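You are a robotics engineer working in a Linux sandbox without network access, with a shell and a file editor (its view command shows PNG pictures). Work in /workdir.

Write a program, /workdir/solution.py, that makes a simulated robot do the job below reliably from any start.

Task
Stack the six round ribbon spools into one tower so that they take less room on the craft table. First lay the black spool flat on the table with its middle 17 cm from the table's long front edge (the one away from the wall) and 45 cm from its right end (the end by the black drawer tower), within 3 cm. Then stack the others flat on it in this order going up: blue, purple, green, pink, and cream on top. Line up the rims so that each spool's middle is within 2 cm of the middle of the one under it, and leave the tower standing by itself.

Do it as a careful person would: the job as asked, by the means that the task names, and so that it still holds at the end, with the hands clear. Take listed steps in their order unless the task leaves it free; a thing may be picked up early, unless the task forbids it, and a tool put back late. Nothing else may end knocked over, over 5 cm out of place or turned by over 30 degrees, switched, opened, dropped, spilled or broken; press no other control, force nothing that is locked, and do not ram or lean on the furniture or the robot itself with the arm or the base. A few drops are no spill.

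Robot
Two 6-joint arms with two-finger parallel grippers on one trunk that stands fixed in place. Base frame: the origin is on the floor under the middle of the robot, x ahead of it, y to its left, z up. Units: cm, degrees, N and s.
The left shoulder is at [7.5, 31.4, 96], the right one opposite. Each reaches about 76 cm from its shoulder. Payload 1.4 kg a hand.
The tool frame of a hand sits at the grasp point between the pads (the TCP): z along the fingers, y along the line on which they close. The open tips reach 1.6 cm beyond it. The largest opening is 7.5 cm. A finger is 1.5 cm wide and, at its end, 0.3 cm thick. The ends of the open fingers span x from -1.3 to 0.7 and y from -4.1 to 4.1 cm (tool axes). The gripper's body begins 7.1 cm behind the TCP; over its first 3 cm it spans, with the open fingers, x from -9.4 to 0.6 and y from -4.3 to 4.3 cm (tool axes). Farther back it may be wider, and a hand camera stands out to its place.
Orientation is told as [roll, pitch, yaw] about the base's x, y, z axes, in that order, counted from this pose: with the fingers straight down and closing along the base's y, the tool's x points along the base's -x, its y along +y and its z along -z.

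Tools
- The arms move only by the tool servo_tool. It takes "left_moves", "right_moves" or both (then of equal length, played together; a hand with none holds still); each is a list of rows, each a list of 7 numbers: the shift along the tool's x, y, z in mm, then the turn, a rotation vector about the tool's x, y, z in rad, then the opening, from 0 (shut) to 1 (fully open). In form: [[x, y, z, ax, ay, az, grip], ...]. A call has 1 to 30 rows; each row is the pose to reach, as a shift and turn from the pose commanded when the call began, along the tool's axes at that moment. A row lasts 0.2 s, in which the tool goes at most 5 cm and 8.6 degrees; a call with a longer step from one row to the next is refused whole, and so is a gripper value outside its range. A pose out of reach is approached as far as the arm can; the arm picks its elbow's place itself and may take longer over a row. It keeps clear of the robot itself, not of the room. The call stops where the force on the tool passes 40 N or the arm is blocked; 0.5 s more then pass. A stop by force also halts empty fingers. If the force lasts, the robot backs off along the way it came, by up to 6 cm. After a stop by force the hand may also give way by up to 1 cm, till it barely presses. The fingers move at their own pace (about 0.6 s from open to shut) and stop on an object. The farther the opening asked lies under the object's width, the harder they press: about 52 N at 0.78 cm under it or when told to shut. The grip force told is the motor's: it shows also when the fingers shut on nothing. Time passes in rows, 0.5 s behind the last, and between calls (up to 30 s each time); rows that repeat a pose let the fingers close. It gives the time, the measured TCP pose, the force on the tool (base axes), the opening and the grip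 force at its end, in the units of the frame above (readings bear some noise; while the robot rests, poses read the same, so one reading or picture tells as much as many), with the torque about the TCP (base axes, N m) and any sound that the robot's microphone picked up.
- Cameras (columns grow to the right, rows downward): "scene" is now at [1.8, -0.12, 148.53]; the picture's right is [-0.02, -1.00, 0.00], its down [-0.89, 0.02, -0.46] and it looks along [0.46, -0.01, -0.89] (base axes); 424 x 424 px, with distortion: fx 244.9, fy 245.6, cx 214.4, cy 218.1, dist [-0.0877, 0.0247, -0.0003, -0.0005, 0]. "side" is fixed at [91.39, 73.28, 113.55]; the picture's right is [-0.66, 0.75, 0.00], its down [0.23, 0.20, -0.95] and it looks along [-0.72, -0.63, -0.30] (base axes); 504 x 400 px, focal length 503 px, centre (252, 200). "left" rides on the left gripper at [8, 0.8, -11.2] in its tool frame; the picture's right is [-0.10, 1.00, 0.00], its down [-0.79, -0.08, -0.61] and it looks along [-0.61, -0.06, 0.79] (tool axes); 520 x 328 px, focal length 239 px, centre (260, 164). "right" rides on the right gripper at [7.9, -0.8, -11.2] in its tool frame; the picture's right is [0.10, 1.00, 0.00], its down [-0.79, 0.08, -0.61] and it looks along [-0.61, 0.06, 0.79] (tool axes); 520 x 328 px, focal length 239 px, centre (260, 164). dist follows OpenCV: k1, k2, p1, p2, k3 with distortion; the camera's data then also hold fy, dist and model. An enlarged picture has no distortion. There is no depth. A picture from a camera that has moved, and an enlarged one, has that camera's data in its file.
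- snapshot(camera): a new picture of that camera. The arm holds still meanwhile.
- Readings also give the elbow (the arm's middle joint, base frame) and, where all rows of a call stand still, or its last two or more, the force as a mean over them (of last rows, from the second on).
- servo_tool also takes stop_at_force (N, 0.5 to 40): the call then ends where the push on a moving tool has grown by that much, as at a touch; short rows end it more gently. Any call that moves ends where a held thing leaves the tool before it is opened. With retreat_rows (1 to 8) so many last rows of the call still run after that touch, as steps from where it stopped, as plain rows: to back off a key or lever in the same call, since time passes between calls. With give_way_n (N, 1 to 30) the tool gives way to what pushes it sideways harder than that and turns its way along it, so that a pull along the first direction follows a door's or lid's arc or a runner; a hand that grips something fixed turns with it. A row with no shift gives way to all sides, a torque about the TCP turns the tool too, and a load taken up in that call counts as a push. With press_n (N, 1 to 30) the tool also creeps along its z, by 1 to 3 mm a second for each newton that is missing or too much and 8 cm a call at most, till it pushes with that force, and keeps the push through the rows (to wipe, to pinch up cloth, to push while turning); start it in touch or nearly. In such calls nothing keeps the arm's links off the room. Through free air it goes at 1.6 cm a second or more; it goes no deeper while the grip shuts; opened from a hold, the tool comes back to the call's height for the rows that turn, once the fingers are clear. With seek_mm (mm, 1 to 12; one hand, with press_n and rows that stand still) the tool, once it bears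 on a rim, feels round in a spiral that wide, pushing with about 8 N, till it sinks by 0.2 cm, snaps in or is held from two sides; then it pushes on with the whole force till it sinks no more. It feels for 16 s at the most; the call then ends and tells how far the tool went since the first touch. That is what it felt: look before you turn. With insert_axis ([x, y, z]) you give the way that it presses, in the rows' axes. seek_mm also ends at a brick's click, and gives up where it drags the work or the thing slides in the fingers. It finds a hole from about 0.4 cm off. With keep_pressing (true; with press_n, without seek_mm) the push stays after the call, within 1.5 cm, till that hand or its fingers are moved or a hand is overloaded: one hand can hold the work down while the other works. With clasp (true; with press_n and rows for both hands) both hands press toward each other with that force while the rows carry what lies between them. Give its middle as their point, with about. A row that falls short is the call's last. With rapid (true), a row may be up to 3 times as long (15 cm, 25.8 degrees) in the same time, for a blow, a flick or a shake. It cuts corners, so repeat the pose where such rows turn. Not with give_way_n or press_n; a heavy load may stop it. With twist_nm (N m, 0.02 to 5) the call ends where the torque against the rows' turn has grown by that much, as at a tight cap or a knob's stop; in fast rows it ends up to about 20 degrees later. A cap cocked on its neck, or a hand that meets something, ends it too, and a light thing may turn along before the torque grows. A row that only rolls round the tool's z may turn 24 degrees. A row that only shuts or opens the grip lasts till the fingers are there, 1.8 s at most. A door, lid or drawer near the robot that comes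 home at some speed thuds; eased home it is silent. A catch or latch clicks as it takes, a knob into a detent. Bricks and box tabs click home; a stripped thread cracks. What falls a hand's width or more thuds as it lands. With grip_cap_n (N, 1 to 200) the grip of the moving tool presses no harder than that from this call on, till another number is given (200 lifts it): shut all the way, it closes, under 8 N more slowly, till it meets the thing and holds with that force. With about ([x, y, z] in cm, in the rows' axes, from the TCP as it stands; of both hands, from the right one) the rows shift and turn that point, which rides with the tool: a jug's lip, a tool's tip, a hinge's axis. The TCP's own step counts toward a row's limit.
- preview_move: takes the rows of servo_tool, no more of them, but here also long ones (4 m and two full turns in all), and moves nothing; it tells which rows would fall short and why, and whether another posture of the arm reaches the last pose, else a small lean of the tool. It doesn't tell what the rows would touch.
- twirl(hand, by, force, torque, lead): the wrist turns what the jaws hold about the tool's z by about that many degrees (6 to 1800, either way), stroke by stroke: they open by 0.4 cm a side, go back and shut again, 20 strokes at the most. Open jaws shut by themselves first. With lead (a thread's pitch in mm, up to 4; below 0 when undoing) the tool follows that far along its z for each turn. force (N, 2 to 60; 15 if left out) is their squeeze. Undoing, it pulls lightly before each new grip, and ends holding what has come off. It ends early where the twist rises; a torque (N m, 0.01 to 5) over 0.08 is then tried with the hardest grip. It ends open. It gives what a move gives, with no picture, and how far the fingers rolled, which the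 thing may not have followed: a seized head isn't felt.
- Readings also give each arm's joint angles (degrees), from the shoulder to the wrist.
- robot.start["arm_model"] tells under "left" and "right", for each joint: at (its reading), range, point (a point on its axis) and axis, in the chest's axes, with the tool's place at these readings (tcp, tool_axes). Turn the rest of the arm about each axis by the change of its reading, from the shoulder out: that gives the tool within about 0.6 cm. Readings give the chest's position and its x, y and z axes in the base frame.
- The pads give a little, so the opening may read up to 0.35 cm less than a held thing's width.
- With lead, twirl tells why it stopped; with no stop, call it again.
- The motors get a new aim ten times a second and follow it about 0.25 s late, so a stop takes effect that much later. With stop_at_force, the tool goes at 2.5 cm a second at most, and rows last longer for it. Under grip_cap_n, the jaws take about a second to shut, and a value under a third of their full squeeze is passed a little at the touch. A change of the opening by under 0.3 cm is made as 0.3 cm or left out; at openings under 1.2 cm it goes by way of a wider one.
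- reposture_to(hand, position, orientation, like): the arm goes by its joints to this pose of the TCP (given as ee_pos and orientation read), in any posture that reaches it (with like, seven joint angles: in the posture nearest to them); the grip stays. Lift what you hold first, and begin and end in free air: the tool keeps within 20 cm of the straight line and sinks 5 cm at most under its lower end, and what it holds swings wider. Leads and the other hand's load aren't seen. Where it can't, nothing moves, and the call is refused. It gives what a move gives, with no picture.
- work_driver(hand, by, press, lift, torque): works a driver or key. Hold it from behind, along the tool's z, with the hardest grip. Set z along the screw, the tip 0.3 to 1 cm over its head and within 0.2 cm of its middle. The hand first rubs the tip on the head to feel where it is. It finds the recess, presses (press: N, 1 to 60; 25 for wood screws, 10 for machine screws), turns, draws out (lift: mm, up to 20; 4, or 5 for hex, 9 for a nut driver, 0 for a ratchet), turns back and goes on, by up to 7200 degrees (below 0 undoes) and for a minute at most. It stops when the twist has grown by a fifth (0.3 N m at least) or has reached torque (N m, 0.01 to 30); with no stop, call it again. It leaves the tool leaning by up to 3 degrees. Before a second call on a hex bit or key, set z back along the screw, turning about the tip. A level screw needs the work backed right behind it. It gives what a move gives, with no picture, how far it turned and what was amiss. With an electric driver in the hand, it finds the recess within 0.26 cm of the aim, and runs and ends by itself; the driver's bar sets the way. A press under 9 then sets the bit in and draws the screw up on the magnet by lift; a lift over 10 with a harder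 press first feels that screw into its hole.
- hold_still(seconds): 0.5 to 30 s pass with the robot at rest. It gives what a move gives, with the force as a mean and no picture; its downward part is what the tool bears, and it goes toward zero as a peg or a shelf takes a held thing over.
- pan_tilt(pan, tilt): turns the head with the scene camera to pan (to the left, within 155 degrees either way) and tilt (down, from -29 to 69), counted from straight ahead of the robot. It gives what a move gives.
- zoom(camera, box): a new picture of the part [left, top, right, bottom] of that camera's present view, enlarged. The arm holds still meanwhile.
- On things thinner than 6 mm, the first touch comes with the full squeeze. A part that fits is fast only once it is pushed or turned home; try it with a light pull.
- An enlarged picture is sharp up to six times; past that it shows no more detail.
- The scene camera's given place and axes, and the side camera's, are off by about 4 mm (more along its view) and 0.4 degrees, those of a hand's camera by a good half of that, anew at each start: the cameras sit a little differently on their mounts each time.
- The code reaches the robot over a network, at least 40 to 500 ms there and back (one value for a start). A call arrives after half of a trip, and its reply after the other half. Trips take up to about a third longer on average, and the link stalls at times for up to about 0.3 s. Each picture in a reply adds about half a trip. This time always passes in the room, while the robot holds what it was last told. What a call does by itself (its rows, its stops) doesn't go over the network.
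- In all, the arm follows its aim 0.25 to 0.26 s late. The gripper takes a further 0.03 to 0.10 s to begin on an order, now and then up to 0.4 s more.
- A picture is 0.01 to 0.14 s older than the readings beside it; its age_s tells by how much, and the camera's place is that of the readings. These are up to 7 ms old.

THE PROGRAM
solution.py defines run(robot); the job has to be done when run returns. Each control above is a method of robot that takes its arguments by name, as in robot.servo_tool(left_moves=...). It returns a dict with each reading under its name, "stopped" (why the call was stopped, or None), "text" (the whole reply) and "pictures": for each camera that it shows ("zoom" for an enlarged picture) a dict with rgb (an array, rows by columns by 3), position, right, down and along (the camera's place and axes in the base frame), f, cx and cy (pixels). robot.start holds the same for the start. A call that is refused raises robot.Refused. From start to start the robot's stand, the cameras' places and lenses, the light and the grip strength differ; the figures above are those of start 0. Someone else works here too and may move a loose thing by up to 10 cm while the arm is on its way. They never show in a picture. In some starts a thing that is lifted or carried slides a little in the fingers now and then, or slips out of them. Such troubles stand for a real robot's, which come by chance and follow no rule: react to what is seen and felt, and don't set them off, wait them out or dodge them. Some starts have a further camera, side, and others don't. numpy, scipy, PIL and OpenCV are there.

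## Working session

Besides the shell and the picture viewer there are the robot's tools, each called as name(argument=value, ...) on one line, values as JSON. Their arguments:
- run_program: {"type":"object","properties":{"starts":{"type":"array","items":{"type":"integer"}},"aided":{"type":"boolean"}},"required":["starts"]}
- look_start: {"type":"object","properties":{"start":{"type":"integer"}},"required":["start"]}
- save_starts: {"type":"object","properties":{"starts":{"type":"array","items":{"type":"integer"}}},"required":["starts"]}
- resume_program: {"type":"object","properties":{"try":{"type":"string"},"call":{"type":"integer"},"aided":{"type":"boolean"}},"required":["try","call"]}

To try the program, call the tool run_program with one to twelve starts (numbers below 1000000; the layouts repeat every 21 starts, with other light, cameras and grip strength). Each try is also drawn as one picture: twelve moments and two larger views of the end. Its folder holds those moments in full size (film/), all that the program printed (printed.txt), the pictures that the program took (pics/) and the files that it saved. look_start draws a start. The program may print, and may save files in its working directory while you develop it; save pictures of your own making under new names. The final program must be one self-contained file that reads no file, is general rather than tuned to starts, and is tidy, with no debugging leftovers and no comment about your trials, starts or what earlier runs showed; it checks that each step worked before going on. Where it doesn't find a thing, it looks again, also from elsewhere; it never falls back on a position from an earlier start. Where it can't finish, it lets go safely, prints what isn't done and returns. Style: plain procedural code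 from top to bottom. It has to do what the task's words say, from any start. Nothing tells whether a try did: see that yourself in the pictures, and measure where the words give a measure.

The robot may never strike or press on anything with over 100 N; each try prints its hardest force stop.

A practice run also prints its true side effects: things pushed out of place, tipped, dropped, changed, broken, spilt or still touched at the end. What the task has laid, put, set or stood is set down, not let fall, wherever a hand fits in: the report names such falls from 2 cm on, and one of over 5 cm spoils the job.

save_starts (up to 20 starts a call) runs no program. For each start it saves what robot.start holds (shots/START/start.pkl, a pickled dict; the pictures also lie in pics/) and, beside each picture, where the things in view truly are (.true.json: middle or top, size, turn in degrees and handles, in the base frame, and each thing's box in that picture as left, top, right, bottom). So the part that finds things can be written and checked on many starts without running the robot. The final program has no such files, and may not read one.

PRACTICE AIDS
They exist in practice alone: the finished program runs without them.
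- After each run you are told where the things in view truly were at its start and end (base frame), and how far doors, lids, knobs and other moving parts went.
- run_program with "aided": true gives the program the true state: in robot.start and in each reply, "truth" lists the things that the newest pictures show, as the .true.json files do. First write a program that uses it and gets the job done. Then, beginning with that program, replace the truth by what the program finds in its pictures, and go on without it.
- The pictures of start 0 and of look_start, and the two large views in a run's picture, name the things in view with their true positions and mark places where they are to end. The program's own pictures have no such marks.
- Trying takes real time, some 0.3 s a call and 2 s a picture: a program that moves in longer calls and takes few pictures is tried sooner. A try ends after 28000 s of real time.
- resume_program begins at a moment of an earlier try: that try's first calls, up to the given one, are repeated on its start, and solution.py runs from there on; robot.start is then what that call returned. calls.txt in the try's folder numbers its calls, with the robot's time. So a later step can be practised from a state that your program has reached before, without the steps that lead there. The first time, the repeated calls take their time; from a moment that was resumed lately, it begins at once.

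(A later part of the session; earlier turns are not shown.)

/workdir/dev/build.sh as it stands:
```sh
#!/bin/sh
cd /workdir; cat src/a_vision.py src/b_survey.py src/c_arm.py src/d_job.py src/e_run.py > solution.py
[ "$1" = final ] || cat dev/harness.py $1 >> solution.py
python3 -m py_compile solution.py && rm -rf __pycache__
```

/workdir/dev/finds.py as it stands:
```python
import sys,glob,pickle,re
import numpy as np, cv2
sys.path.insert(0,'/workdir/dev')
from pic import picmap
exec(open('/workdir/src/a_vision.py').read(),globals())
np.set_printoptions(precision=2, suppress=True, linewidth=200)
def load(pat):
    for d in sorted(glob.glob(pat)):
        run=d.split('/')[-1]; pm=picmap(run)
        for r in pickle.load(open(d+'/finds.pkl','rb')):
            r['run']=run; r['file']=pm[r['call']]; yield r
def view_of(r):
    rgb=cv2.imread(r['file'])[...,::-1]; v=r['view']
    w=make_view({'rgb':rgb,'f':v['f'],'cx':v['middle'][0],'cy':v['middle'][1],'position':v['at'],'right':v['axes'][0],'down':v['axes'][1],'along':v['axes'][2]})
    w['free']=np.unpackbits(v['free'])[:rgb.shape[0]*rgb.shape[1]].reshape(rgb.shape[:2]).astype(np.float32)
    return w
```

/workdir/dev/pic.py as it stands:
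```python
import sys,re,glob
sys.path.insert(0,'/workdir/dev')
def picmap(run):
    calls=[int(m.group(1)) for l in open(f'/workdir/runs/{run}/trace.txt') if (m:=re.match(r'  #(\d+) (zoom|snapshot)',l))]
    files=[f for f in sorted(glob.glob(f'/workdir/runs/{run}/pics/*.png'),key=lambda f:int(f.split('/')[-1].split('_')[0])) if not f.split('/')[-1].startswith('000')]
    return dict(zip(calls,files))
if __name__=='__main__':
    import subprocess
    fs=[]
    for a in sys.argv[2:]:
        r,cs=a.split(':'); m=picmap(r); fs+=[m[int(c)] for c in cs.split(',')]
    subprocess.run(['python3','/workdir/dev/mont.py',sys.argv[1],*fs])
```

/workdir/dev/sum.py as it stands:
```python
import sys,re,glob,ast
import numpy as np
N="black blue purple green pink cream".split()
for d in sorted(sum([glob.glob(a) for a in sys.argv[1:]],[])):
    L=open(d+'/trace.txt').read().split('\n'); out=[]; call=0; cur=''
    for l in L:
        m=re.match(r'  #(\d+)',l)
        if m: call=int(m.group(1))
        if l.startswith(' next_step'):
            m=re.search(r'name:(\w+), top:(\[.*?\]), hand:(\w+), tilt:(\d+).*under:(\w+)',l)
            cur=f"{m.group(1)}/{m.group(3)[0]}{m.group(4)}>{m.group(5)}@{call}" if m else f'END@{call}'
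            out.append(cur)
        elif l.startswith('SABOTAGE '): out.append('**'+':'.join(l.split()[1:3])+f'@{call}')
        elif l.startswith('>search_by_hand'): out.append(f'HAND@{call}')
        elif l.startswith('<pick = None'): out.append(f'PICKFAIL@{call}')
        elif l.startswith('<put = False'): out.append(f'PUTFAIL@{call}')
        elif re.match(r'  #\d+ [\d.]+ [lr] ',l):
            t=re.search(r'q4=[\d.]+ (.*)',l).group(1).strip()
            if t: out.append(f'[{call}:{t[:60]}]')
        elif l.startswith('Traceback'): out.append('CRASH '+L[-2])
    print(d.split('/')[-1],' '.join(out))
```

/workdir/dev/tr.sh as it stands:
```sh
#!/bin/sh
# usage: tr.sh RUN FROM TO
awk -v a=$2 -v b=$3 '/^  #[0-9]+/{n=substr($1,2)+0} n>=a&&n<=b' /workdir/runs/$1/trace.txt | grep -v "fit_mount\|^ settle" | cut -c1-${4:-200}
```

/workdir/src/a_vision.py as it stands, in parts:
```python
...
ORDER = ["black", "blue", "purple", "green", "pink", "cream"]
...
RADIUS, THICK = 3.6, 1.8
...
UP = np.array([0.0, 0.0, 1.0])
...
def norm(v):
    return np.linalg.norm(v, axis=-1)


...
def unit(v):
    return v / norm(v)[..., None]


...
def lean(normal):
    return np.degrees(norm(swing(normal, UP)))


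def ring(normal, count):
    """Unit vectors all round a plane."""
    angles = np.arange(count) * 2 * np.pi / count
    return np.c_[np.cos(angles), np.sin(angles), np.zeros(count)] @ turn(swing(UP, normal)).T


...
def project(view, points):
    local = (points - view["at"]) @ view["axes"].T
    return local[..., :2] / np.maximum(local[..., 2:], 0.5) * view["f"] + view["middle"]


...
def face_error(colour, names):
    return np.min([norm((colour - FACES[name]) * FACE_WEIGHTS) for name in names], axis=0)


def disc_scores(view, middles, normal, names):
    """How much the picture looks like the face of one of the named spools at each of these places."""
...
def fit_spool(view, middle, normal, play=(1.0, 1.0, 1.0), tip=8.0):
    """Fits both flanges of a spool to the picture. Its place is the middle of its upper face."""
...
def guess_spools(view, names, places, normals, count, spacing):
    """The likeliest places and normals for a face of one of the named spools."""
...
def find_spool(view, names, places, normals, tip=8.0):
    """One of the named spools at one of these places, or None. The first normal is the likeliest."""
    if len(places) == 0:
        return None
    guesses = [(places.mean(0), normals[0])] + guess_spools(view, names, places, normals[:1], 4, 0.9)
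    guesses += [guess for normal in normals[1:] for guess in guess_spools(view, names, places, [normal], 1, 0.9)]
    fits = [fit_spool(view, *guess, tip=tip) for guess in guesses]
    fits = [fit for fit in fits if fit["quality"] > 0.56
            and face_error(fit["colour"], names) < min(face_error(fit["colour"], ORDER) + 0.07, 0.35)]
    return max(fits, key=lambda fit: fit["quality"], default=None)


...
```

run_program(starts=[21,23,24,25,26,27,28,29,30,31], aided=true)

```text
start 21: the program ran to its end; ended at 345 s after 292 calls; force stops 0; side effects: none; picture: runs/012_start21/film.png
truly, at the start (base frame, cm): ribbon spool middle [52.0, 24.0, 75.9], turned -90.0 degrees; craft table front strip top [46.5, 55.0, 75.0], turned -90.0 degrees; ribbon spool middle [52.0, 0.0, 75.9], turned -90.0 degrees; ribbon spool middle [39.0, 12.0, 75.9], turned -90.0 degrees; ribbon spool middle [43.0, -12.0, 75.9], turned -90.0 degrees; ribbon spool middle [41.0, 0.0, 75.9], turned -90.0 degrees; ribbon spool middle [41.0, 24.0, 75.9], turned -90.0 degrees; bone folder middle [64.5, -3.3, 75.2], turned 82.0 degrees; pencil middle [62.5, -22.0, 75.4], turned -87.0 degrees; paper glue bottle middle [68.0, 10.0, 80.6], turned 80.0 degrees
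truly, at the end (base frame, cm): ribbon spool middle [49.7, 12.2, 75.9], turned -107.0 degrees; craft table front strip top [46.5, 55.0, 75.0], turned -90.0 degrees; ribbon spool middle [49.7, 12.3, 77.7], turned -81.0 degrees; ribbon spool middle [49.9, 12.6, 79.5], turned -82.0 degrees; ribbon spool middle [49.6, 12.6, 81.3], turned -64.0 degrees; ribbon spool middle [49.5, 12.5, 83.1], turned -72.0 degrees; ribbon spool middle [49.5, 12.4, 84.9], turned -103.0 degrees
The tower stands.

start 23: the program ran to its end; ended at 269 s after 214 calls; force stops 0; side effects: ribbon cream tipped; picture: runs/012_start23/film.png
truly, at the start (base frame, cm): ribbon spool middle [52.0, 19.0, 75.9], turned -90.0 degrees; craft table front strip top [46.5, 50.0, 75.0], turned -90.0 degrees; ribbon spool middle [52.0, -5.0, 75.9], turned -90.0 degrees; ribbon spool middle [39.0, 7.0, 75.9], turned -90.0 degrees; ribbon spool middle [43.0, -17.0, 75.9], turned -90.0 degrees; ribbon spool middle [41.0, -5.0, 75.9], turned -90.0 degrees; ribbon spool middle [41.0, 19.0, 75.9], turned -90.0 degrees
truly, at the end (base frame, cm): ribbon spool middle [49.4, 7.2, 75.9], turned -104.0 degrees; craft table front strip top [46.5, 50.0, 75.0], turned -90.0 degrees; ribbon spool middle [49.4, 7.5, 77.7], turned -81.0 degrees; ribbon spool middle [49.6, 7.4, 79.5], turned -84.0 degrees; ribbon spool middle [49.6, 7.7, 81.3], turned -78.0 degrees; ribbon spool middle [49.7, 7.9, 83.1], turned -83.0 degrees; ribbon spool middle [49.9, 7.9, 84.9], turned -179.0 degrees
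The tower stands.

start 24: the program ran to its end; ended at 196 s after 156 calls; force stops 0; side effects: ribbon pink tipped; ribbon pink was dropped, not set down; picture: runs/012_start24/film.png
truly, at the start (base frame, cm): ribbon spool middle [52.0, 24.0, 75.9], turned -90.0 degrees; craft table front strip top [46.5, 55.0, 75.0], turned -90.0 degrees; ribbon spool middle [52.0, 0.0, 75.9], turned -90.0 degrees; ribbon spool middle [39.0, 12.0, 75.9], turned -90.0 degrees; ribbon spool middle [43.0, -12.0, 75.9], turned -90.0 degrees; ribbon spool middle [41.0, 0.0, 75.9], turned -90.0 degrees; ribbon spool middle [41.0, 24.0, 75.9], turned -90.0 degrees; paper glue bottle middle [68.0, 10.0, 80.6], turned 80.0 degrees
truly, at the end (base frame, cm): ribbon spool middle [49.4, 12.1, 75.9], turned -105.0 degrees; craft table front strip top [46.5, 55.0, 75.0], turned -90.0 degrees; ribbon spool middle [49.5, 12.2, 77.7], turned -79.0 degrees; ribbon spool middle [49.6, 12.3, 79.5], turned -83.0 degrees; ribbon spool middle [49.7, 12.4, 81.3], turned -62.0 degrees; ribbon spool middle [38.2, 7.1, 75.9], turned -66.0 degrees; ribbon spool middle [41.0, 24.0, 75.9], turned -90.0 degrees
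Not stacked: pink, cream

start 25: the program ran to its end; ended at 391 s after 266 calls; force stops 0; side effects: none; picture: runs/012_start25/film.png
truly, at the start (base frame, cm): ribbon spool middle [47.0, 19.0, 75.9], turned -90.0 degrees; craft table front strip top [41.5, 50.0, 75.0], turned -90.0 degrees; ribbon spool middle [47.0, -5.0, 75.9], turned -90.0 degrees; ribbon spool middle [34.0, 7.0, 75.9], turned -90.0 degrees; ribbon spool middle [38.0, -17.0, 75.9], turned -90.0 degrees; ribbon spool middle [36.0, -5.0, 75.9], turned -90.0 degrees; ribbon spool middle [36.0, 19.0, 75.9], turned -90.0 degrees; paper glue bottle middle [63.0, 5.0, 80.6], turned 80.0 degrees; bone folder middle [59.5, -8.3, 75.2], turned 82.0 degrees; pencil middle [57.5, -27.0, 75.4], turned -87.0 degrees; ivory paper rosebud middle [70.6, 32.4, 75.7], turned -12.0 degrees; small pale pink paper rose middle [71.6, 29.9, 75.9], turned 89.0 degrees; tacky glue bottle middle [72.0, 7.0, 81.5], turned 85.0 degrees
truly, at the end (base frame, cm): ribbon spool middle [44.3, 7.1, 75.9], turned -106.0 degrees; craft table front strip top [41.5, 50.0, 75.0], turned -90.0 degrees; ribbon spool middle [44.4, 7.2, 77.7], turned -81.0 degrees; ribbon spool middle [44.4, 7.3, 79.5], turned -82.0 degrees; ribbon spool middle [44.4, 7.4, 81.3], turned -67.0 degrees; ribbon spool middle [44.3, 7.5, 83.1], turned -71.0 degrees; ribbon spool middle [44.4, 7.8, 84.9], turned -69.0 degrees; pencil middle [57.5, -27.0, 75.4], turned -87.0 degrees
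The tower stands.

start 26: the program ran to its end; ended at 265 s after 199 calls; force stops 0; side effects: none; picture: runs/012_start26/film.png
truly, at the start (base frame, cm): ribbon spool middle [52.0, 19.0, 75.9], turned -90.0 degrees; craft table front strip top [46.5, 50.0, 75.0], turned -90.0 degrees; ribbon spool middle [52.0, -5.0, 75.9], turned -90.0 degrees; ribbon spool middle [39.0, 7.0, 75.9], turned -90.0 degrees; ribbon spool middle [43.0, -17.0, 75.9], turned -90.0 degrees; ribbon spool middle [41.0, -5.0, 75.9], turned -90.0 degrees; ribbon spool middle [41.0, 19.0, 75.9], turned -90.0 degrees; bone folder middle [64.5, -8.3, 75.2], turned 82.0 degrees; pencil middle [62.5, -27.0, 75.4], turned -87.0 degrees; paper glue bottle middle [68.0, 5.0, 80.6], turned 80.0 degrees; rose picture panel middle [70.1, 60.0, 75.3], turned -165.0 degrees
truly, at the end (base frame, cm): ribbon spool middle [49.2, 7.2, 75.9], turned -105.0 degrees; craft table front strip top [46.5, 50.0, 75.0], turned -90.0 degrees; ribbon spool middle [49.2, 7.5, 77.7], turned -81.0 degrees; ribbon spool middle [49.4, 7.6, 79.5], turned -81.0 degrees; ribbon spool middle [49.6, 7.6, 81.3], turned -68.0 degrees; ribbon spool middle [49.8, 7.6, 83.1], turned -73.0 degrees; ribbon spool middle [49.7, 7.6, 84.9], turned -102.0 degrees
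truly, parts that move: glue gun trigger slides from 0 (shut) to 12 (open) mm: -0 at the start, -0 to -0 on the way, -0 at the end
The tower stands.

start 27: the program ran to its end; ended at 235 s after 185 calls; force stops 0; side effects: none; picture: runs/012_start27/film.png
truly, at the start (base frame, cm): ribbon spool middle [52.0, 24.0, 75.9], turned -90.0 degrees; craft table front strip top [46.5, 55.0, 75.0], turned -90.0 degrees; ribbon spool middle [52.0, 0.0, 75.9], turned -90.0 degrees; ribbon spool middle [39.0, 12.0, 75.9], turned -90.0 degrees; ribbon spool middle [43.0, -12.0, 75.9], turned -90.0 degrees; ribbon spool middle [41.0, 0.0, 75.9], turned -90.0 degrees; ribbon spool middle [41.0, 24.0, 75.9], turned -90.0 degrees; bone folder middle [64.5, -3.3, 75.2], turned 82.0 degrees; pencil middle [62.5, -22.0, 75.4], turned -87.0 degrees; paper glue bottle middle [68.0, 10.0, 80.6], turned 80.0 degrees
truly, at the end (base frame, cm): ribbon spool middle [49.8, 12.1, 75.9], turned -104.0 degrees; craft table front strip top [46.5, 55.0, 75.0], turned -90.0 degrees; ribbon spool middle [49.7, 12.3, 77.7], turned -79.0 degrees; ribbon spool middle [49.4, 12.4, 79.5], turned -82.0 degrees; ribbon spool middle [49.4, 12.5, 81.3], turned -90.0 degrees; ribbon spool middle [49.3, 12.6, 83.1], turned -75.0 degrees; ribbon spool middle [49.3, 12.6, 84.9], turned -104.0 degrees
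The tower stands.

start 28: the program ran to its end; ended at 307 s after 252 calls; force stops 0; side effects: none; picture: runs/012_start28/film.png
truly, at the start (base frame, cm): ribbon spool middle [47.0, 19.0, 75.9], turned -90.0 degrees; craft table front strip top [41.5, 50.0, 75.0], turned -90.0 degrees; ribbon spool middle [47.0, -5.0, 75.9], turned -90.0 degrees; ribbon spool middle [34.0, 7.0, 75.9], turned -90.0 degrees; ribbon spool middle [38.0, -17.0, 75.9], turned -90.0 degrees; ribbon spool middle [36.0, -5.0, 75.9], turned -90.0 degrees; ribbon spool middle [36.0, 19.0, 75.9], turned -90.0 degrees; bone folder middle [59.5, -8.3, 75.2], turned 82.0 degrees; paper glue bottle middle [63.0, 5.0, 80.6], turned 80.0 degrees; pencil middle [57.5, -27.0, 75.4], turned -87.0 degrees
truly, at the end (base frame, cm): ribbon spool middle [44.5, 7.1, 75.9], turned -106.0 degrees; craft table front strip top [41.5, 50.0, 75.0], turned -90.0 degrees; ribbon spool middle [44.5, 7.2, 77.7], turned -81.0 degrees; ribbon spool middle [44.7, 7.2, 79.5], turned -99.0 degrees; ribbon spool middle [44.6, 7.1, 81.3], turned -84.0 degrees; ribbon spool middle [44.5, 7.2, 83.1], turned -72.0 degrees; ribbon spool middle [44.6, 7.4, 84.9], turned -120.0 degrees; pencil middle [57.5, -27.0, 75.4], turned -87.0 degrees
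The tower stands.

start 29: the program ran to its end; ended at 355 s after 290 calls; force stops 0; side effects: none; picture: runs/012_start29/film.png
truly, at the start (base frame, cm): ribbon spool middle [52.0, 19.0, 75.9], turned -90.0 degrees; craft table front strip top [46.5, 50.0, 75.0], turned -90.0 degrees; ribbon spool middle [52.0, -5.0, 75.9], turned -90.0 degrees; ribbon spool middle [39.0, 7.0, 75.9], turned -90.0 degrees; ribbon spool middle [43.0, -17.0, 75.9], turned -90.0 degrees; ribbon spool middle [41.0, -5.0, 75.9], turned -90.0 degrees; ribbon spool middle [41.0, 19.0, 75.9], turned -90.0 degrees; bone folder middle [64.5, -8.3, 75.2], turned 82.0 degrees; pencil middle [62.5, -27.0, 75.4], turned -87.0 degrees
truly, at the end (base frame, cm): ribbon spool middle [49.7, 7.8, 75.9], turned -125.0 degrees; craft table front strip top [46.5, 50.0, 75.0], turned -90.0 degrees; ribbon spool middle [49.8, 8.0, 77.7], turned -79.0 degrees; ribbon spool middle [49.8, 7.8, 79.5], turned -93.0 degrees; ribbon spool middle [49.9, 7.8, 81.3], turned -92.0 degrees; ribbon spool middle [49.9, 8.0, 83.1], turned -72.0 degrees; ribbon spool middle [50.0, 8.0, 84.9], turned -132.0 degrees
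truly, parts that move: glue gun switch slides from 0 (shut) to 7 (open) mm: 0 at the start, 0 to 0 on the way, 0 at the end
The tower stands.

start 30: the program ran to its end; ended at 287 s after 238 calls; force stops 0; side effects: none; picture: runs/012_start30/film.png
truly, at the start (base frame, cm): ribbon spool middle [52.0, 24.0, 75.9], turned -90.0 degrees; craft table front strip top [46.5, 55.0, 75.0], turned -90.0 degrees; ribbon spool middle [52.0, 0.0, 75.9], turned -90.0 degrees; ribbon spool middle [39.0, 12.0, 75.9], turned -90.0 degrees; ribbon spool middle [43.0, -12.0, 75.9], turned -90.0 degrees; ribbon spool middle [41.0, 0.0, 75.9], turned -90.0 degrees; ribbon spool middle [41.0, 24.0, 75.9], turned -90.0 degrees; bone folder middle [64.5, -3.3, 75.2], turned 82.0 degrees
truly, at the end (base frame, cm): ribbon spool middle [49.9, 11.9, 75.9], turned -107.0 degrees; craft table front strip top [46.5, 55.0, 75.0], turned -90.0 degrees; ribbon spool middle [49.9, 11.8, 77.7], turned -76.0 degrees; ribbon spool middle [49.9, 11.9, 79.5], turned -84.0 degrees; ribbon spool middle [49.8, 11.8, 81.3], turned -64.0 degrees; ribbon spool middle [49.8, 11.9, 83.1], turned -72.0 degrees; ribbon spool middle [49.7, 11.8, 84.9], turned -122.0 degrees
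The tower stands.

start 31: the program ran to its end; ended at 473 s after 322 calls; force stops 0; side effects: none; picture: runs/012_start31/film.png
truly, at the start (base frame, cm): ribbon spool middle [47.0, 19.0, 75.9], turned -90.0 degrees; ribbon spool middle [47.0, -5.0, 75.9], turned -90.0 degrees; ribbon spool middle [34.0, 7.0, 75.9], turned -90.0 degrees; ribbon spool middle [38.0, -17.0, 75.9], turned -90.0 degrees; ribbon spool middle [36.0, -5.0, 75.9], turned -90.0 degrees; ribbon spool middle [36.0, 19.0, 75.9], turned -90.0 degrees; bone folder middle [59.5, -8.3, 75.2], turned 82.0 degrees; pencil middle [57.5, -27.0, 75.4], turned -87.0 degrees; paper glue bottle middle [63.0, 5.0, 80.6], turned 80.0 degrees; eraser middle [70.0, -8.5, 75.6], turned -70.0 degrees; tacky glue bottle middle [72.0, 7.0, 81.5], turned 85.0 degrees; small pale pink paper rose middle [71.6, 29.9, 75.9], turned 89.0 degrees; ivory paper rosebud middle [70.6, 32.4, 75.7], turned -12.0 degrees; small pale pink paper rose middle [72.8, 32.8, 75.9], turned -120.0 degrees; pale pink paper rosebud middle [73.9, 30.8, 75.8], turned 155.0 degrees; small pale pink paper rose middle [75.0, 28.8, 75.9], turned 96.0 degrees
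truly, at the end (base frame, cm): ribbon spool middle [44.5, 7.3, 75.9], turned -107.0 degrees; craft table front strip top [41.5, 50.0, 75.0], turned -90.0 degrees; ribbon spool middle [44.6, 7.2, 77.7], turned -82.0 degrees; ribbon spool middle [44.5, 7.4, 79.5], turned -83.0 degrees; ribbon spool middle [44.6, 7.3, 81.3], turned -91.0 degrees; ribbon spool middle [44.6, 7.4, 83.1], turned -72.0 degrees; ribbon spool middle [44.6, 7.5, 84.9], turned -85.0 degrees; pencil middle [57.5, -27.0, 75.4], turned -87.0 degrees
truly, parts that move: glue gun trigger slides from 0 (shut) to 12 (open) mm: -0 at the start, -0 to -0 on the way, -0 at the end
The tower stands.
```

```bash
cd /workdir; python3 dev/sum.py 'runs/012*' | cut -c1-700
```

```text
012_start21 **near_goal:cream@12 cream/l24>None@31 **near_goal:green@56 green/l24>None@76 **lean:pink@102 pink/l24>None@123 black/l24>None@146 blue/l24>black@170 purple/l24>blue@197 green/l24>purple@221 pink/l24>green@245 cream/l24>pink@269
012_start23 black/l24>None@12 blue/l28>black@38 purple/l24>blue@64 green/r32>purple@89 PICKFAIL@94 green/l32>purple@98 **near_goal:pink@124 pink/l20>green@144 **lean_tower:cream@167 cream/r36>pink@187
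012_start24 black/l24>None@12 blue/l24>black@37 purple/l24>blue@61 green/l28>purple@85 **lean_tower:pink@114 HAND@150 HAND@153 END@156
012_start25 **near_goal:cream@12 cream/l24>None@30 black/l24>None@52 **near_goal:cream@76 cream/r36>None@95 blue/l24>black@125 purple/l24>blue@150 green/r24>purple@173 **touch:cream@197 pink/l24>green@216 cream/l24>pink@240
012_start26 **near_goal:cream@12 cream/l24>None@30 black/l24>None@54 blue/l28>black@78 purple/l24>blue@104 green/l32>purple@127 pink/l24>green@153 cream/l24>pink@176
012_start27 black/l24>None@12 blue/l24>black@37 purple/l24>blue@67 **lean:green@91 green/l24>purple@111 pink/l24>green@134 cream/l24>pink@160
012_start28 **near_goal:green@12 green/l24>None@31 black/l24>None@57 **touch:cream@83 blue/l24>black@106 purple/r24>blue@132 **drop:cream@156 green/l24>purple@177 pink/l24>green@201 cream/r32>pink@227
012_start29 **touch:purple@12 purple/l24>None@31 PICKFAIL@36 **touch:cream@40 purple/l24>None@60 **lean:green@87 green/l20>None@107 black/l24>None@132 PICKFAIL@138 black/l20>None@143 blue/l32>black@168 purple/l24>blue@193 green/l24>purple@217 pink/l24>green@239 cream/l24>pink@265
012_start30 black/l24>None@12 **lean_tower:blue@39 blue/l24>None@66 blue/l24>black@92 purple/l24>blue@119 green/l24>purple@143 pink/l24>green@168 **near_goal:cream@192 cream/l24>pink@210
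012_start31 black/l24>None@12 **touch:cream@35 cream/l24>None@57 blue/l24>black@83 purple/l24>blue@109 **offtower:green@132 green/l24>None@153 green/l24>purple@177 PUTFAIL@192 **offtower:green@201 green/l24>None@222 green/l24>purple@246 pink/l24>green@271 cream/l24>pink@297
```

View /workdir/runs/012_start24/film.png

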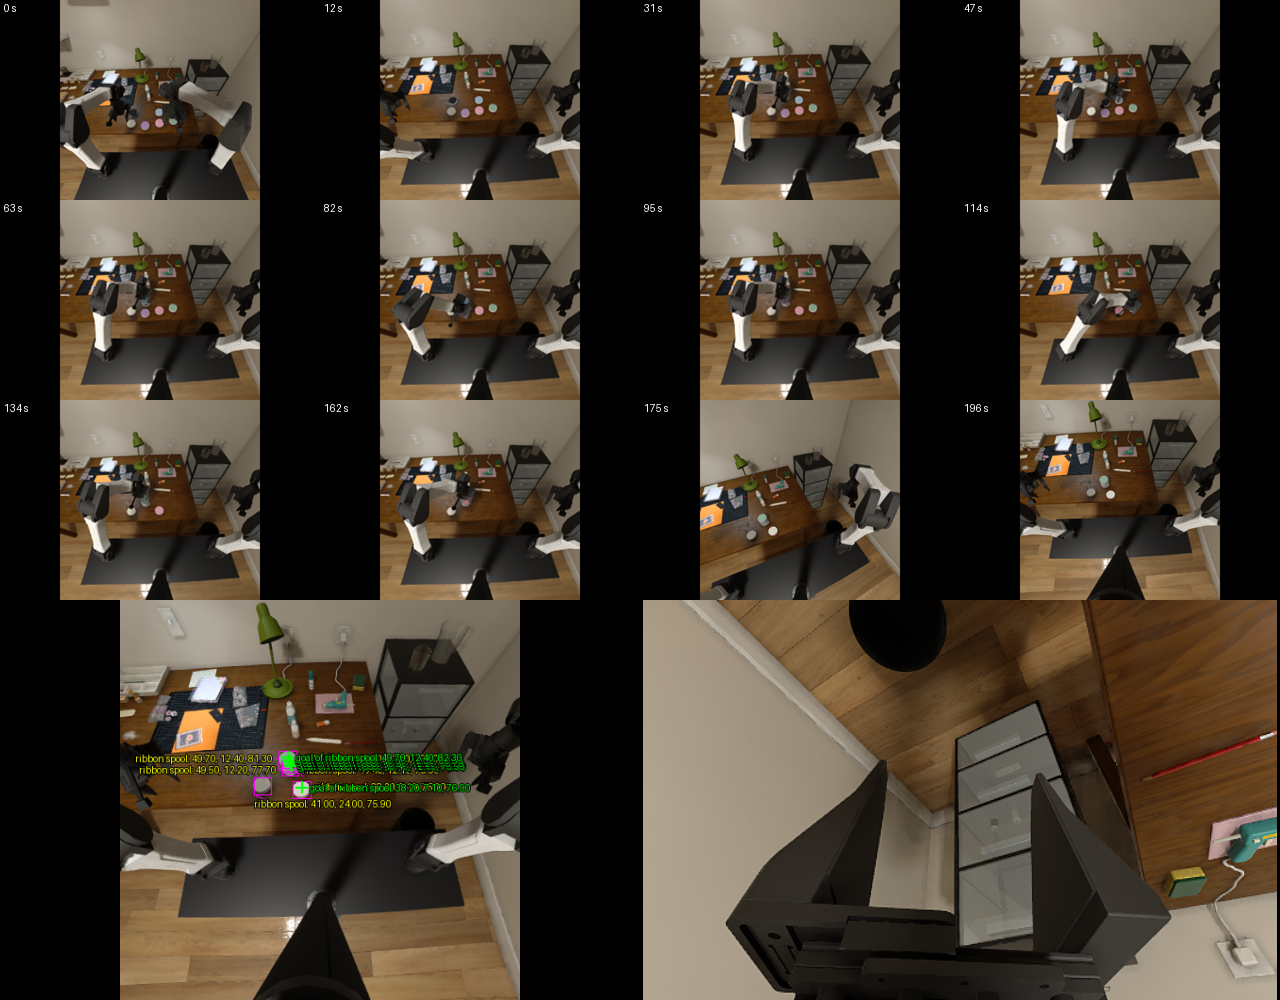

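```bash
cd /workdir; dev/tr.sh 012_start31 186 193 230; echo; dev/tr.sh 012_start23 91 95 230 | grep -v fit_mount;  echo; dev/tr.sh 012_start29 33 37 230| grep -v fit_mount; echo; dev/tr.sh 012_start29 134 139 230| grep -v fit_mount
```

```text
  #186 273.6 l n=1 last=[ 0.28  0.02 -0.06] g=1.0 pos=[47.24, 21.25, 77.66] ori=[-1.1, -26.8, -13.2] F=[-0.3, -2.4, 0.7] w=7.49 gf=0.0 q4=112.4  
  #187 zoom {'camera': 'left', 'box': [130, 45, 390, 209]}
     truth [([44.5, 7.2, 75.9], 0), ([44.5, 7.2, 77.7], 0), ([44.5, 7.4, 79.5], 0), ([47.5, 21.4, 75.9], 0), ([36.0, -5.0, 75.9], 0), ([37.7, 19.0, 75.9], 0)]
 sight_spool() = <top [47.55 21.28 77.46] lean 0.4 q 0.88 tool [-0.16  0.11  0.35] n [-0.41 -0.   -0.91]>
 learn_skew() = None [-1.59  3.17 -0.98]
  #188 275.6 l n=2 last=[0. 0. 0.] g=0.0 pos=[47.24, 21.24, 77.66] ori=[-1.0, -26.8, -13.2] F=[-2.3, 0.8, 1.5] w=7.1 gf=21.5 q4=112.4  
<pick = <top [47.55 21.28 77.46] lean 0.4 q 0.88 tool [-0.16  0.11  0.35] n [-0.41 -0.   -0.91]>
>put({name:green, top:[45.33  6.9  81.37], hand:left, tilt:24, pick_yaw:-11.91, put_yaw:-30.42, cost:3.42, under:purple}, <top [47.55 21.28 77.46] lean 0.4 q 0.88 tool [-0.16  0.11  0.35] n [-0.41 -0.   -0.91]>, [44.41  7.14 82.86
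  #189 277.0 l n=3 last=[-1.35 -0.05 -2.68] g=0.0 pos=[46.71, 21.33, 79.68] ori=[-1.0, -25.4, -13.2] F=[-3.8, 1.3, -2.3] w=7.1 gf=21.2 q4=111.1  
  #190 280.3 l n=13 last=[ -3.95 -14.48  -6.44] g=0.0 pos=[44.33, 7.66, 88.36] ori=[-1.3, -28.3, -31.3] F=[-4.1, 3.0, -1.4] w=7.1 gf=21.1 q4=98.4  
  #191 281.5 l n=2 last=[ 0.4  -0.5   0.87] g=0.0 pos=[43.99, 7.16, 87.41] ori=[-1.4, -27.0, -31.9] F=[-1.9, 2.9, 0.2] w=7.1 gf=21.6 q4=97.9  
  #192 zoom {'camera': 'left', 'box': [100, 0, 420, 202]}
     truth [([44.5, 7.2, 75.9], 0), ([44.5, 7.2, 77.7], 0), ([44.5, 7.4, 79.5], 0), ([44.5, 7.8, 85.5], 0), ([36.0, -5.0, 75.9], 0), ([37.7, 19.0, 75.9], 0)]
 sight_spool() = <top [44.27  7.02 87.16] lean 1.1 q 0.81 tool [-0.13  0.01  0.39] n [-0.39 -0.   -0.92]>
 sight_spool() = None
<put = False
  #193 283.8 l n=3 last=[-1.36 -0.07 -2.67] g=0.0 pos=[44.01, 7.12, 89.2] ori=[-1.4, -25.9, -31.9] F=[1.6, 0.6, -1.5] w=7.1 gf=21.4 q4=93.8  

  #91 zoom {'camera': 'right', 'box': [100, 0, 420, 202]}
     truth [([49.4, 7.2, 75.9], 0), ([49.4, 7.5, 77.7], 0), ([49.5, 7.4, 79.5], 0), ([43.0, -17.0, 75.9], 0), ([41.0, -5.0, 75.9], 0), ([41.0, 19.0, 75.9], 0)]
 sight_spool() = <top [ 43.25 -16.94  77.24] lean 2.6 q 0.88 tool [-2.41 -0.42  9.65] n [-0.5  -0.02 -0.86]>
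 learn_skew() = None [ 1.28  1.96 -0.8 ]
  #92 110.7 r n=6 last=[-0.19 -0.56  5.26] g=1.0 pos=[38.49, -18.8, 79.23] ori=[1.4, -33.1, 18.8] F=[-3.5, 0.5, 1.8] w=7.5 gf=0.1 q4=139.3  
  #93 111.7 r n=2 last=[-1.02 -0.01  0.02] g=1.0 pos=[39.59, -18.52, 79.84] ori=[1.7, -34.6, 18.5] F=[-1.9, 0.8, 1.3] w=7.5 gf=0.0 q4=137.7  
  #94 zoom {'camera': 'right', 'box': [130, 45, 390, 209]}
     truth [([49.4, 7.2, 75.9], 0), ([49.4, 7.5, 77.7], 0), ([49.5, 7.4, 79.5], 0), ([48.9, -9.9, 75.9], 0), ([41.0, -5.0, 75.9], 0), ([41.0, 19.0, 75.9], 0)]
 sight_spool() = None
<pick = None
  #95 113.4 r n=4 last=[-0.14  0.09 -4.  ] g=1.0 pos=[38.05, -19.25, 83.18] ori=[1.9, -34.9, 18.3] F=[3.2, 2.3, -1.3] w=7.5 gf=0.0 q4=139.4  

  #33 zoom {'camera': 'left', 'box': [100, 0, 420, 202]}
     truth [([52.0, 19.0, 75.9], 0), ([52.0, -5.0, 75.9], 0), ([43.5, 2.4, 75.9], 0), ([43.0, -17.0, 75.9], 0), ([41.0, -5.0, 75.9], 0), ([41.0, 19.0, 75.9], 0)]
 sight_spool() = <top [43.83  1.26 77.86] lean 4.1 q 0.94 tool [-4.82 -1.73  9.28] n [-0.35 -0.02 -0.94]>
 learn_skew() = None [ 1.92  3.29 -0.78]
  #34 44.2 l n=6 last=[-1.84 -1.89  5.31] g=1.0 pos=[41.58, 5.03, 80.4] ori=[2.2, -27.6, -67.0] F=[0.4, 0.7, 2.1] w=7.49 gf=0.0 q4=106.3  
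  #35 45.0 l n=1 last=[0.07 0.24 0.12] g=1.0 pos=[41.59, 5.14, 80.04] ori=[2.0, -27.4, -66.8] F=[-1.9, 1.4, 1.6] w=7.49 gf=0.1 q4=106.3  
  #36 zoom {'camera': 'left', 'box': [130, 45, 390, 209]}
     truth [([52.0, 19.0, 75.9], 0), ([52.0, -5.0, 75.9], 0), ([49.8, 2.9, 75.9], 0), ([43.0, -17.0, 75.9], 0), ([41.0, -5.0, 75.9], 0), ([41.0, 19.0, 75.9], 0)]
 sight_spool() = None
<pick = None
  #37 46.5 l n=4 last=[-0.23  0.14 -3.99] g=1.0 pos=[41.08, 6.63, 83.18] ori=[2.0, -26.8, -66.4] F=[5.2, -3.8, -1.9] w=7.49 gf=0.1 q4=106.7  

  #134 zoom {'camera': 'left', 'box': [100, 0, 420, 202]}
     truth [([52.0, 19.1, 75.9], 0), ([52.0, -5.0, 75.9], 0), ([38.3, 15.9, 75.9], 0), ([40.3, 27.8, 75.9], 0), ([41.0, -5.0, 75.9], 0), ([51.0, 26.2, 75.9], 0)]
 sight_spool() = <top [52.61 19.47 77.03] lean 4.7 q 0.76 tool [-3.29 -0.26 10.05] n [-0.44 -0.07 -0.9 ]>
 learn_skew() = None [-1.18  4.11 -0.11]
  #135 173.5 l n=6 last=[-0.58 -0.26  5.84] g=1.0 pos=[50.13, 22.52, 79.93] ori=[2.3, -26.7, -60.2] F=[-1.2, 0.4, 2.3] w=7.49 gf=0.1 q4=97.2  
  #136 174.2 l n=1 last=[-0.06  0.24 -0.03] g=1.0 pos=[50.31, 22.6, 79.87] ori=[3.2, -26.2, -60.3] F=[-4.5, 0.7, 1.8] w=7.49 gf=0.1 q4=97.4  
  #137 zoom {'camera': 'left', 'box': [130, 45, 390, 209]}
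     truth [([52.0, 19.1, 75.9], 0), ([52.0, -5.0, 75.9], 0), ([38.3, 15.9, 75.9], 0), ([40.3, 27.8, 75.9], 0), ([41.0, -5.0, 75.9], 0), ([51.0, 26.2, 75.9], 0)]
 sight_spool() = <top [52.25 18.94 77.3 ] lean 4.2 q 0.76 tool [-2.85 -0.44  3.93] n [-0.39 -0.   -0.92]>
 learn_skew() = None [0.17 3.64 1.79]
  #138 175.7 l n=3 last=[ 0.09 -0.6   2.38] g=1.0 pos=[51.18, 21.59, 78.77] ori=[5.1, -28.0, -58.1] F=[0.0, 0.1, 7.1] w=7.49 gf=0.0 q4=99.2  
<pick = None
  #139 177.0 l n=4 last=[-0.25  0.01 -3.99] g=1.0 pos=[49.42, 22.58, 80.74] ori=[3.5, -26.6, -57.0] F=[3.6, -0.9, -0.8] w=7.49 gf=0.2 q4=101.1  
```

```bash
cd /workdir/dev; cat > t6.py <<'E'
from finds import *
for r in load('/workdir/runs/012_start31'):
    names,places,normals=r['args'][:3]
    if r['call'] in(192,) and names==['purple']:
        v=view_of(r); print(r['call'],places.mean(0),v['f'],r['args'][3:],r['kw'])
        im=cv2.imread(r['file']); im[v['free']<0.5]//=2; im=cv2.resize(im,None,fx=2,fy=2)
        for g in [(places.mean(0),UP)]+guess_spools(v,names,places,[UP],6,0.9):
            f=fit_spool(v,*g,tip=1.5)
            print(g[0],disc_scores(v,g[0][None],UP,names),f"| {f['top']} {lean(f['normal']):.1f} q {f['quality']:.2f} {f['colour']}",[round(face_error(f['colour'],[n]),2) for n in ORDER])
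            for p in project(v,f['top']+RADIUS*ring(f['normal'],50)): cv2.circle(im,tuple((2*p).astype(int)),1,(0,255,0),-1)
        cv2.imwrite('m.png',im)
E
python3 t6.py
```

```text
192 [44.41  7.14 81.06] 388.6 (1.5,) {}
[44.41  7.14 81.06] [0.37] | [44.02  6.7  80.86] 0.0 q 0.24 [5.04 0.2  0.29] [np.float64(0.47), np.float64(0.4), np.float64(0.05), np.float64(0.61), np.float64(0.27), np.float64(0.45)]
[44.41  6.24 80.06] [0.93] | [44.32  6.37 80.1 ] 0.0 q 0.23 [5.04 0.21 0.29] [np.float64(0.48), np.float64(0.4), np.float64(0.04), np.float64(0.62), np.float64(0.27), np.float64(0.44)]
[44.11  6.84 81.06] [0.9] | [43.95  6.71 80.99] 0.1 q 0.19 [5.04 0.2  0.29] [np.float64(0.47), np.float64(0.4), np.float64(0.04), np.float64(0.61), np.float64(0.27), np.float64(0.44)]
[43.51  7.14 82.06] [0.9] | [43.66  6.96 81.56] 0.1 q 0.22 [5.04 0.2  0.29] [np.float64(0.47), np.float64(0.4), np.float64(0.05), np.float64(0.61), np.float64(0.27), np.float64(0.44)]
[45.31  6.54 80.06] [0.46] | [45.1   6.3  80.02] 0.1 q 0.34 [5.03 0.2  0.29] [np.float64(0.47), np.float64(0.4), np.float64(0.05), np.float64(0.61), np.float64(0.27), np.float64(0.44)]
[45.01  5.34 80.06] [0.44] | [44.8   5.78 79.92] 0.1 q 0.30 [5.03 0.2  0.29] [np.float64(0.47), np.float64(0.4), np.float64(0.04), np.float64(0.61), np.float64(0.27), np.float64(0.44)]
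[44.41  6.84 82.06] [0.43] | [44.46  6.61 81.94] 0.0 q 0.18 [5.02 0.2  0.29] [np.float64(0.47), np.float64(0.4), np.float64(0.04), np.float64(0.61), np.float64(0.27), np.float64(0.44)]
```

View /workdir/dev/m.png

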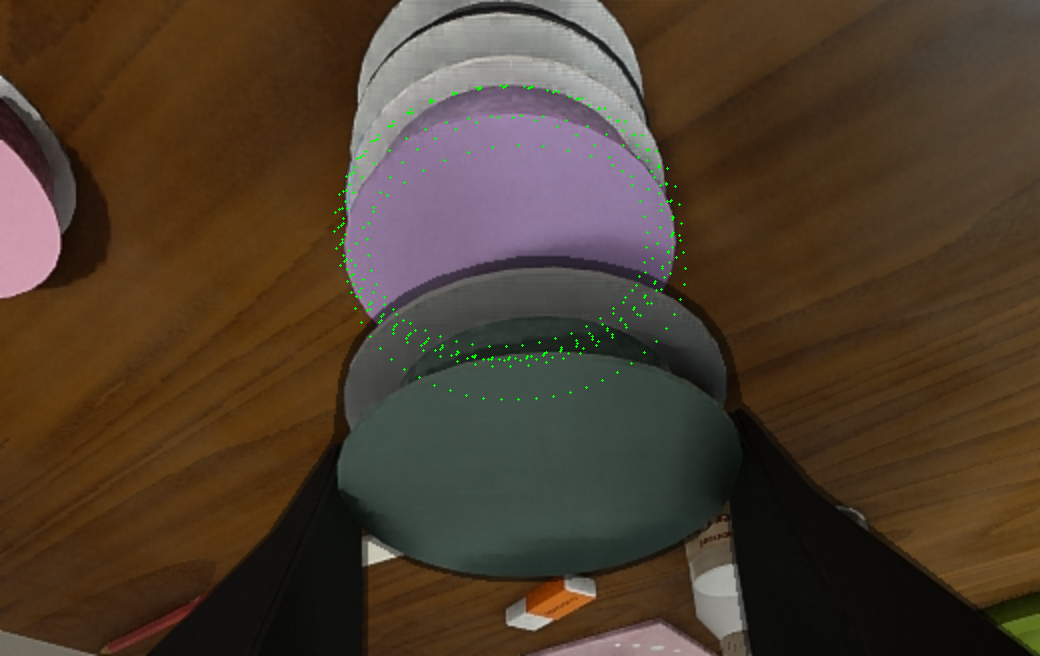

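```bash
cd /workdir; python3 - <<'E'
p='src/a_vision.py'; s=open(p).read()
s=s.replace('''    guesses += [guess for normal in normals[1:]''','''    # The ribbon shows on the near side in the face's colour and may pass for its rim.
    away = unit((places.mean(0) - view["at"]) * [1, 1, 0])
    guesses += [(place + 0.8 * away, normal) for place, normal in guesses]
    guesses += [guess for normal in normals[1:]''')
open(p,'w').write(s)
E
cd dev; cat > t7.py <<'E'
from finds import *
from multiprocessing import Pool
def one(r):
    s=find_spool(view_of(r),*r['args'],**r['kw']); o=r['res']
    return r['run'],r['call'],r['args'][0],r['args'][3:] or r['kw'],o and o['quality'],s and s['quality'],(s['top']-o['top']) if s and o else None
R=[r for p in sys.argv[1:] for r in load('/workdir/runs/'+p) if r['view']['at'][2]<125 and len(r['args'][2])==1]
with Pool(8) as P: out=P.map(one,R)
print(len(out))
for o in out:
    if (o[4] is None)!=(o[5] is None) or (o[5] and (o[5]<0.66 or norm(o[6])>0.3)) or (o[5] is None and len(o[2])==1): print(o)
print(np.percentile([o[5] for o in out if o[5]],[1,5,25,50]))
E
nproc; OMP_NUM_THREADS=1 OPENBLAS_NUM_THREADS=1 python3 t7.py '012*' | sed 's/np.float64//g' | cut -c1-170
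```

```text
2
600
('012_start23', 94, ['green'], (8.0,), None, None, None)
('012_start27', 120, ['green'], (8.0,), (0.6370738636363636), (0.6555397727272727), array([ 0.05,  0.02, -0.07]))
('012_start29', 36, ['purple'], (8.0,), None, None, None)
('012_start31', 192, ['purple'], (1.5,), None, (0.8012128480723206), None)
[0.7  0.75 0.85 0.91]
```

```bash
cd /workdir; dev/build.sh; cat > dev/check.py <<'E'
import sys,glob,re,os
import numpy as np
for d in sorted(sum([glob.glob(a) for a in sys.argv[1:]],[])):
    print(d, os.listdir(d)); break
E
python3 dev/check.py 'runs/012*'; cat runs/012_start24/printed.txt; head -5 runs/012_start24/calls.txt
```

```text
runs/012_start21 ['film', 'calls.txt', 'solution.py', 'trace.txt', 'finds.pkl', 'printed.txt', 'pics', 'film.png']
Not stacked: pink, cream
1 2.2 s servo_tool
2 5.2 s servo_tool
3 6.4 s pan_tilt
4 6.5 s snapshot
5 6.8 s zoom
```

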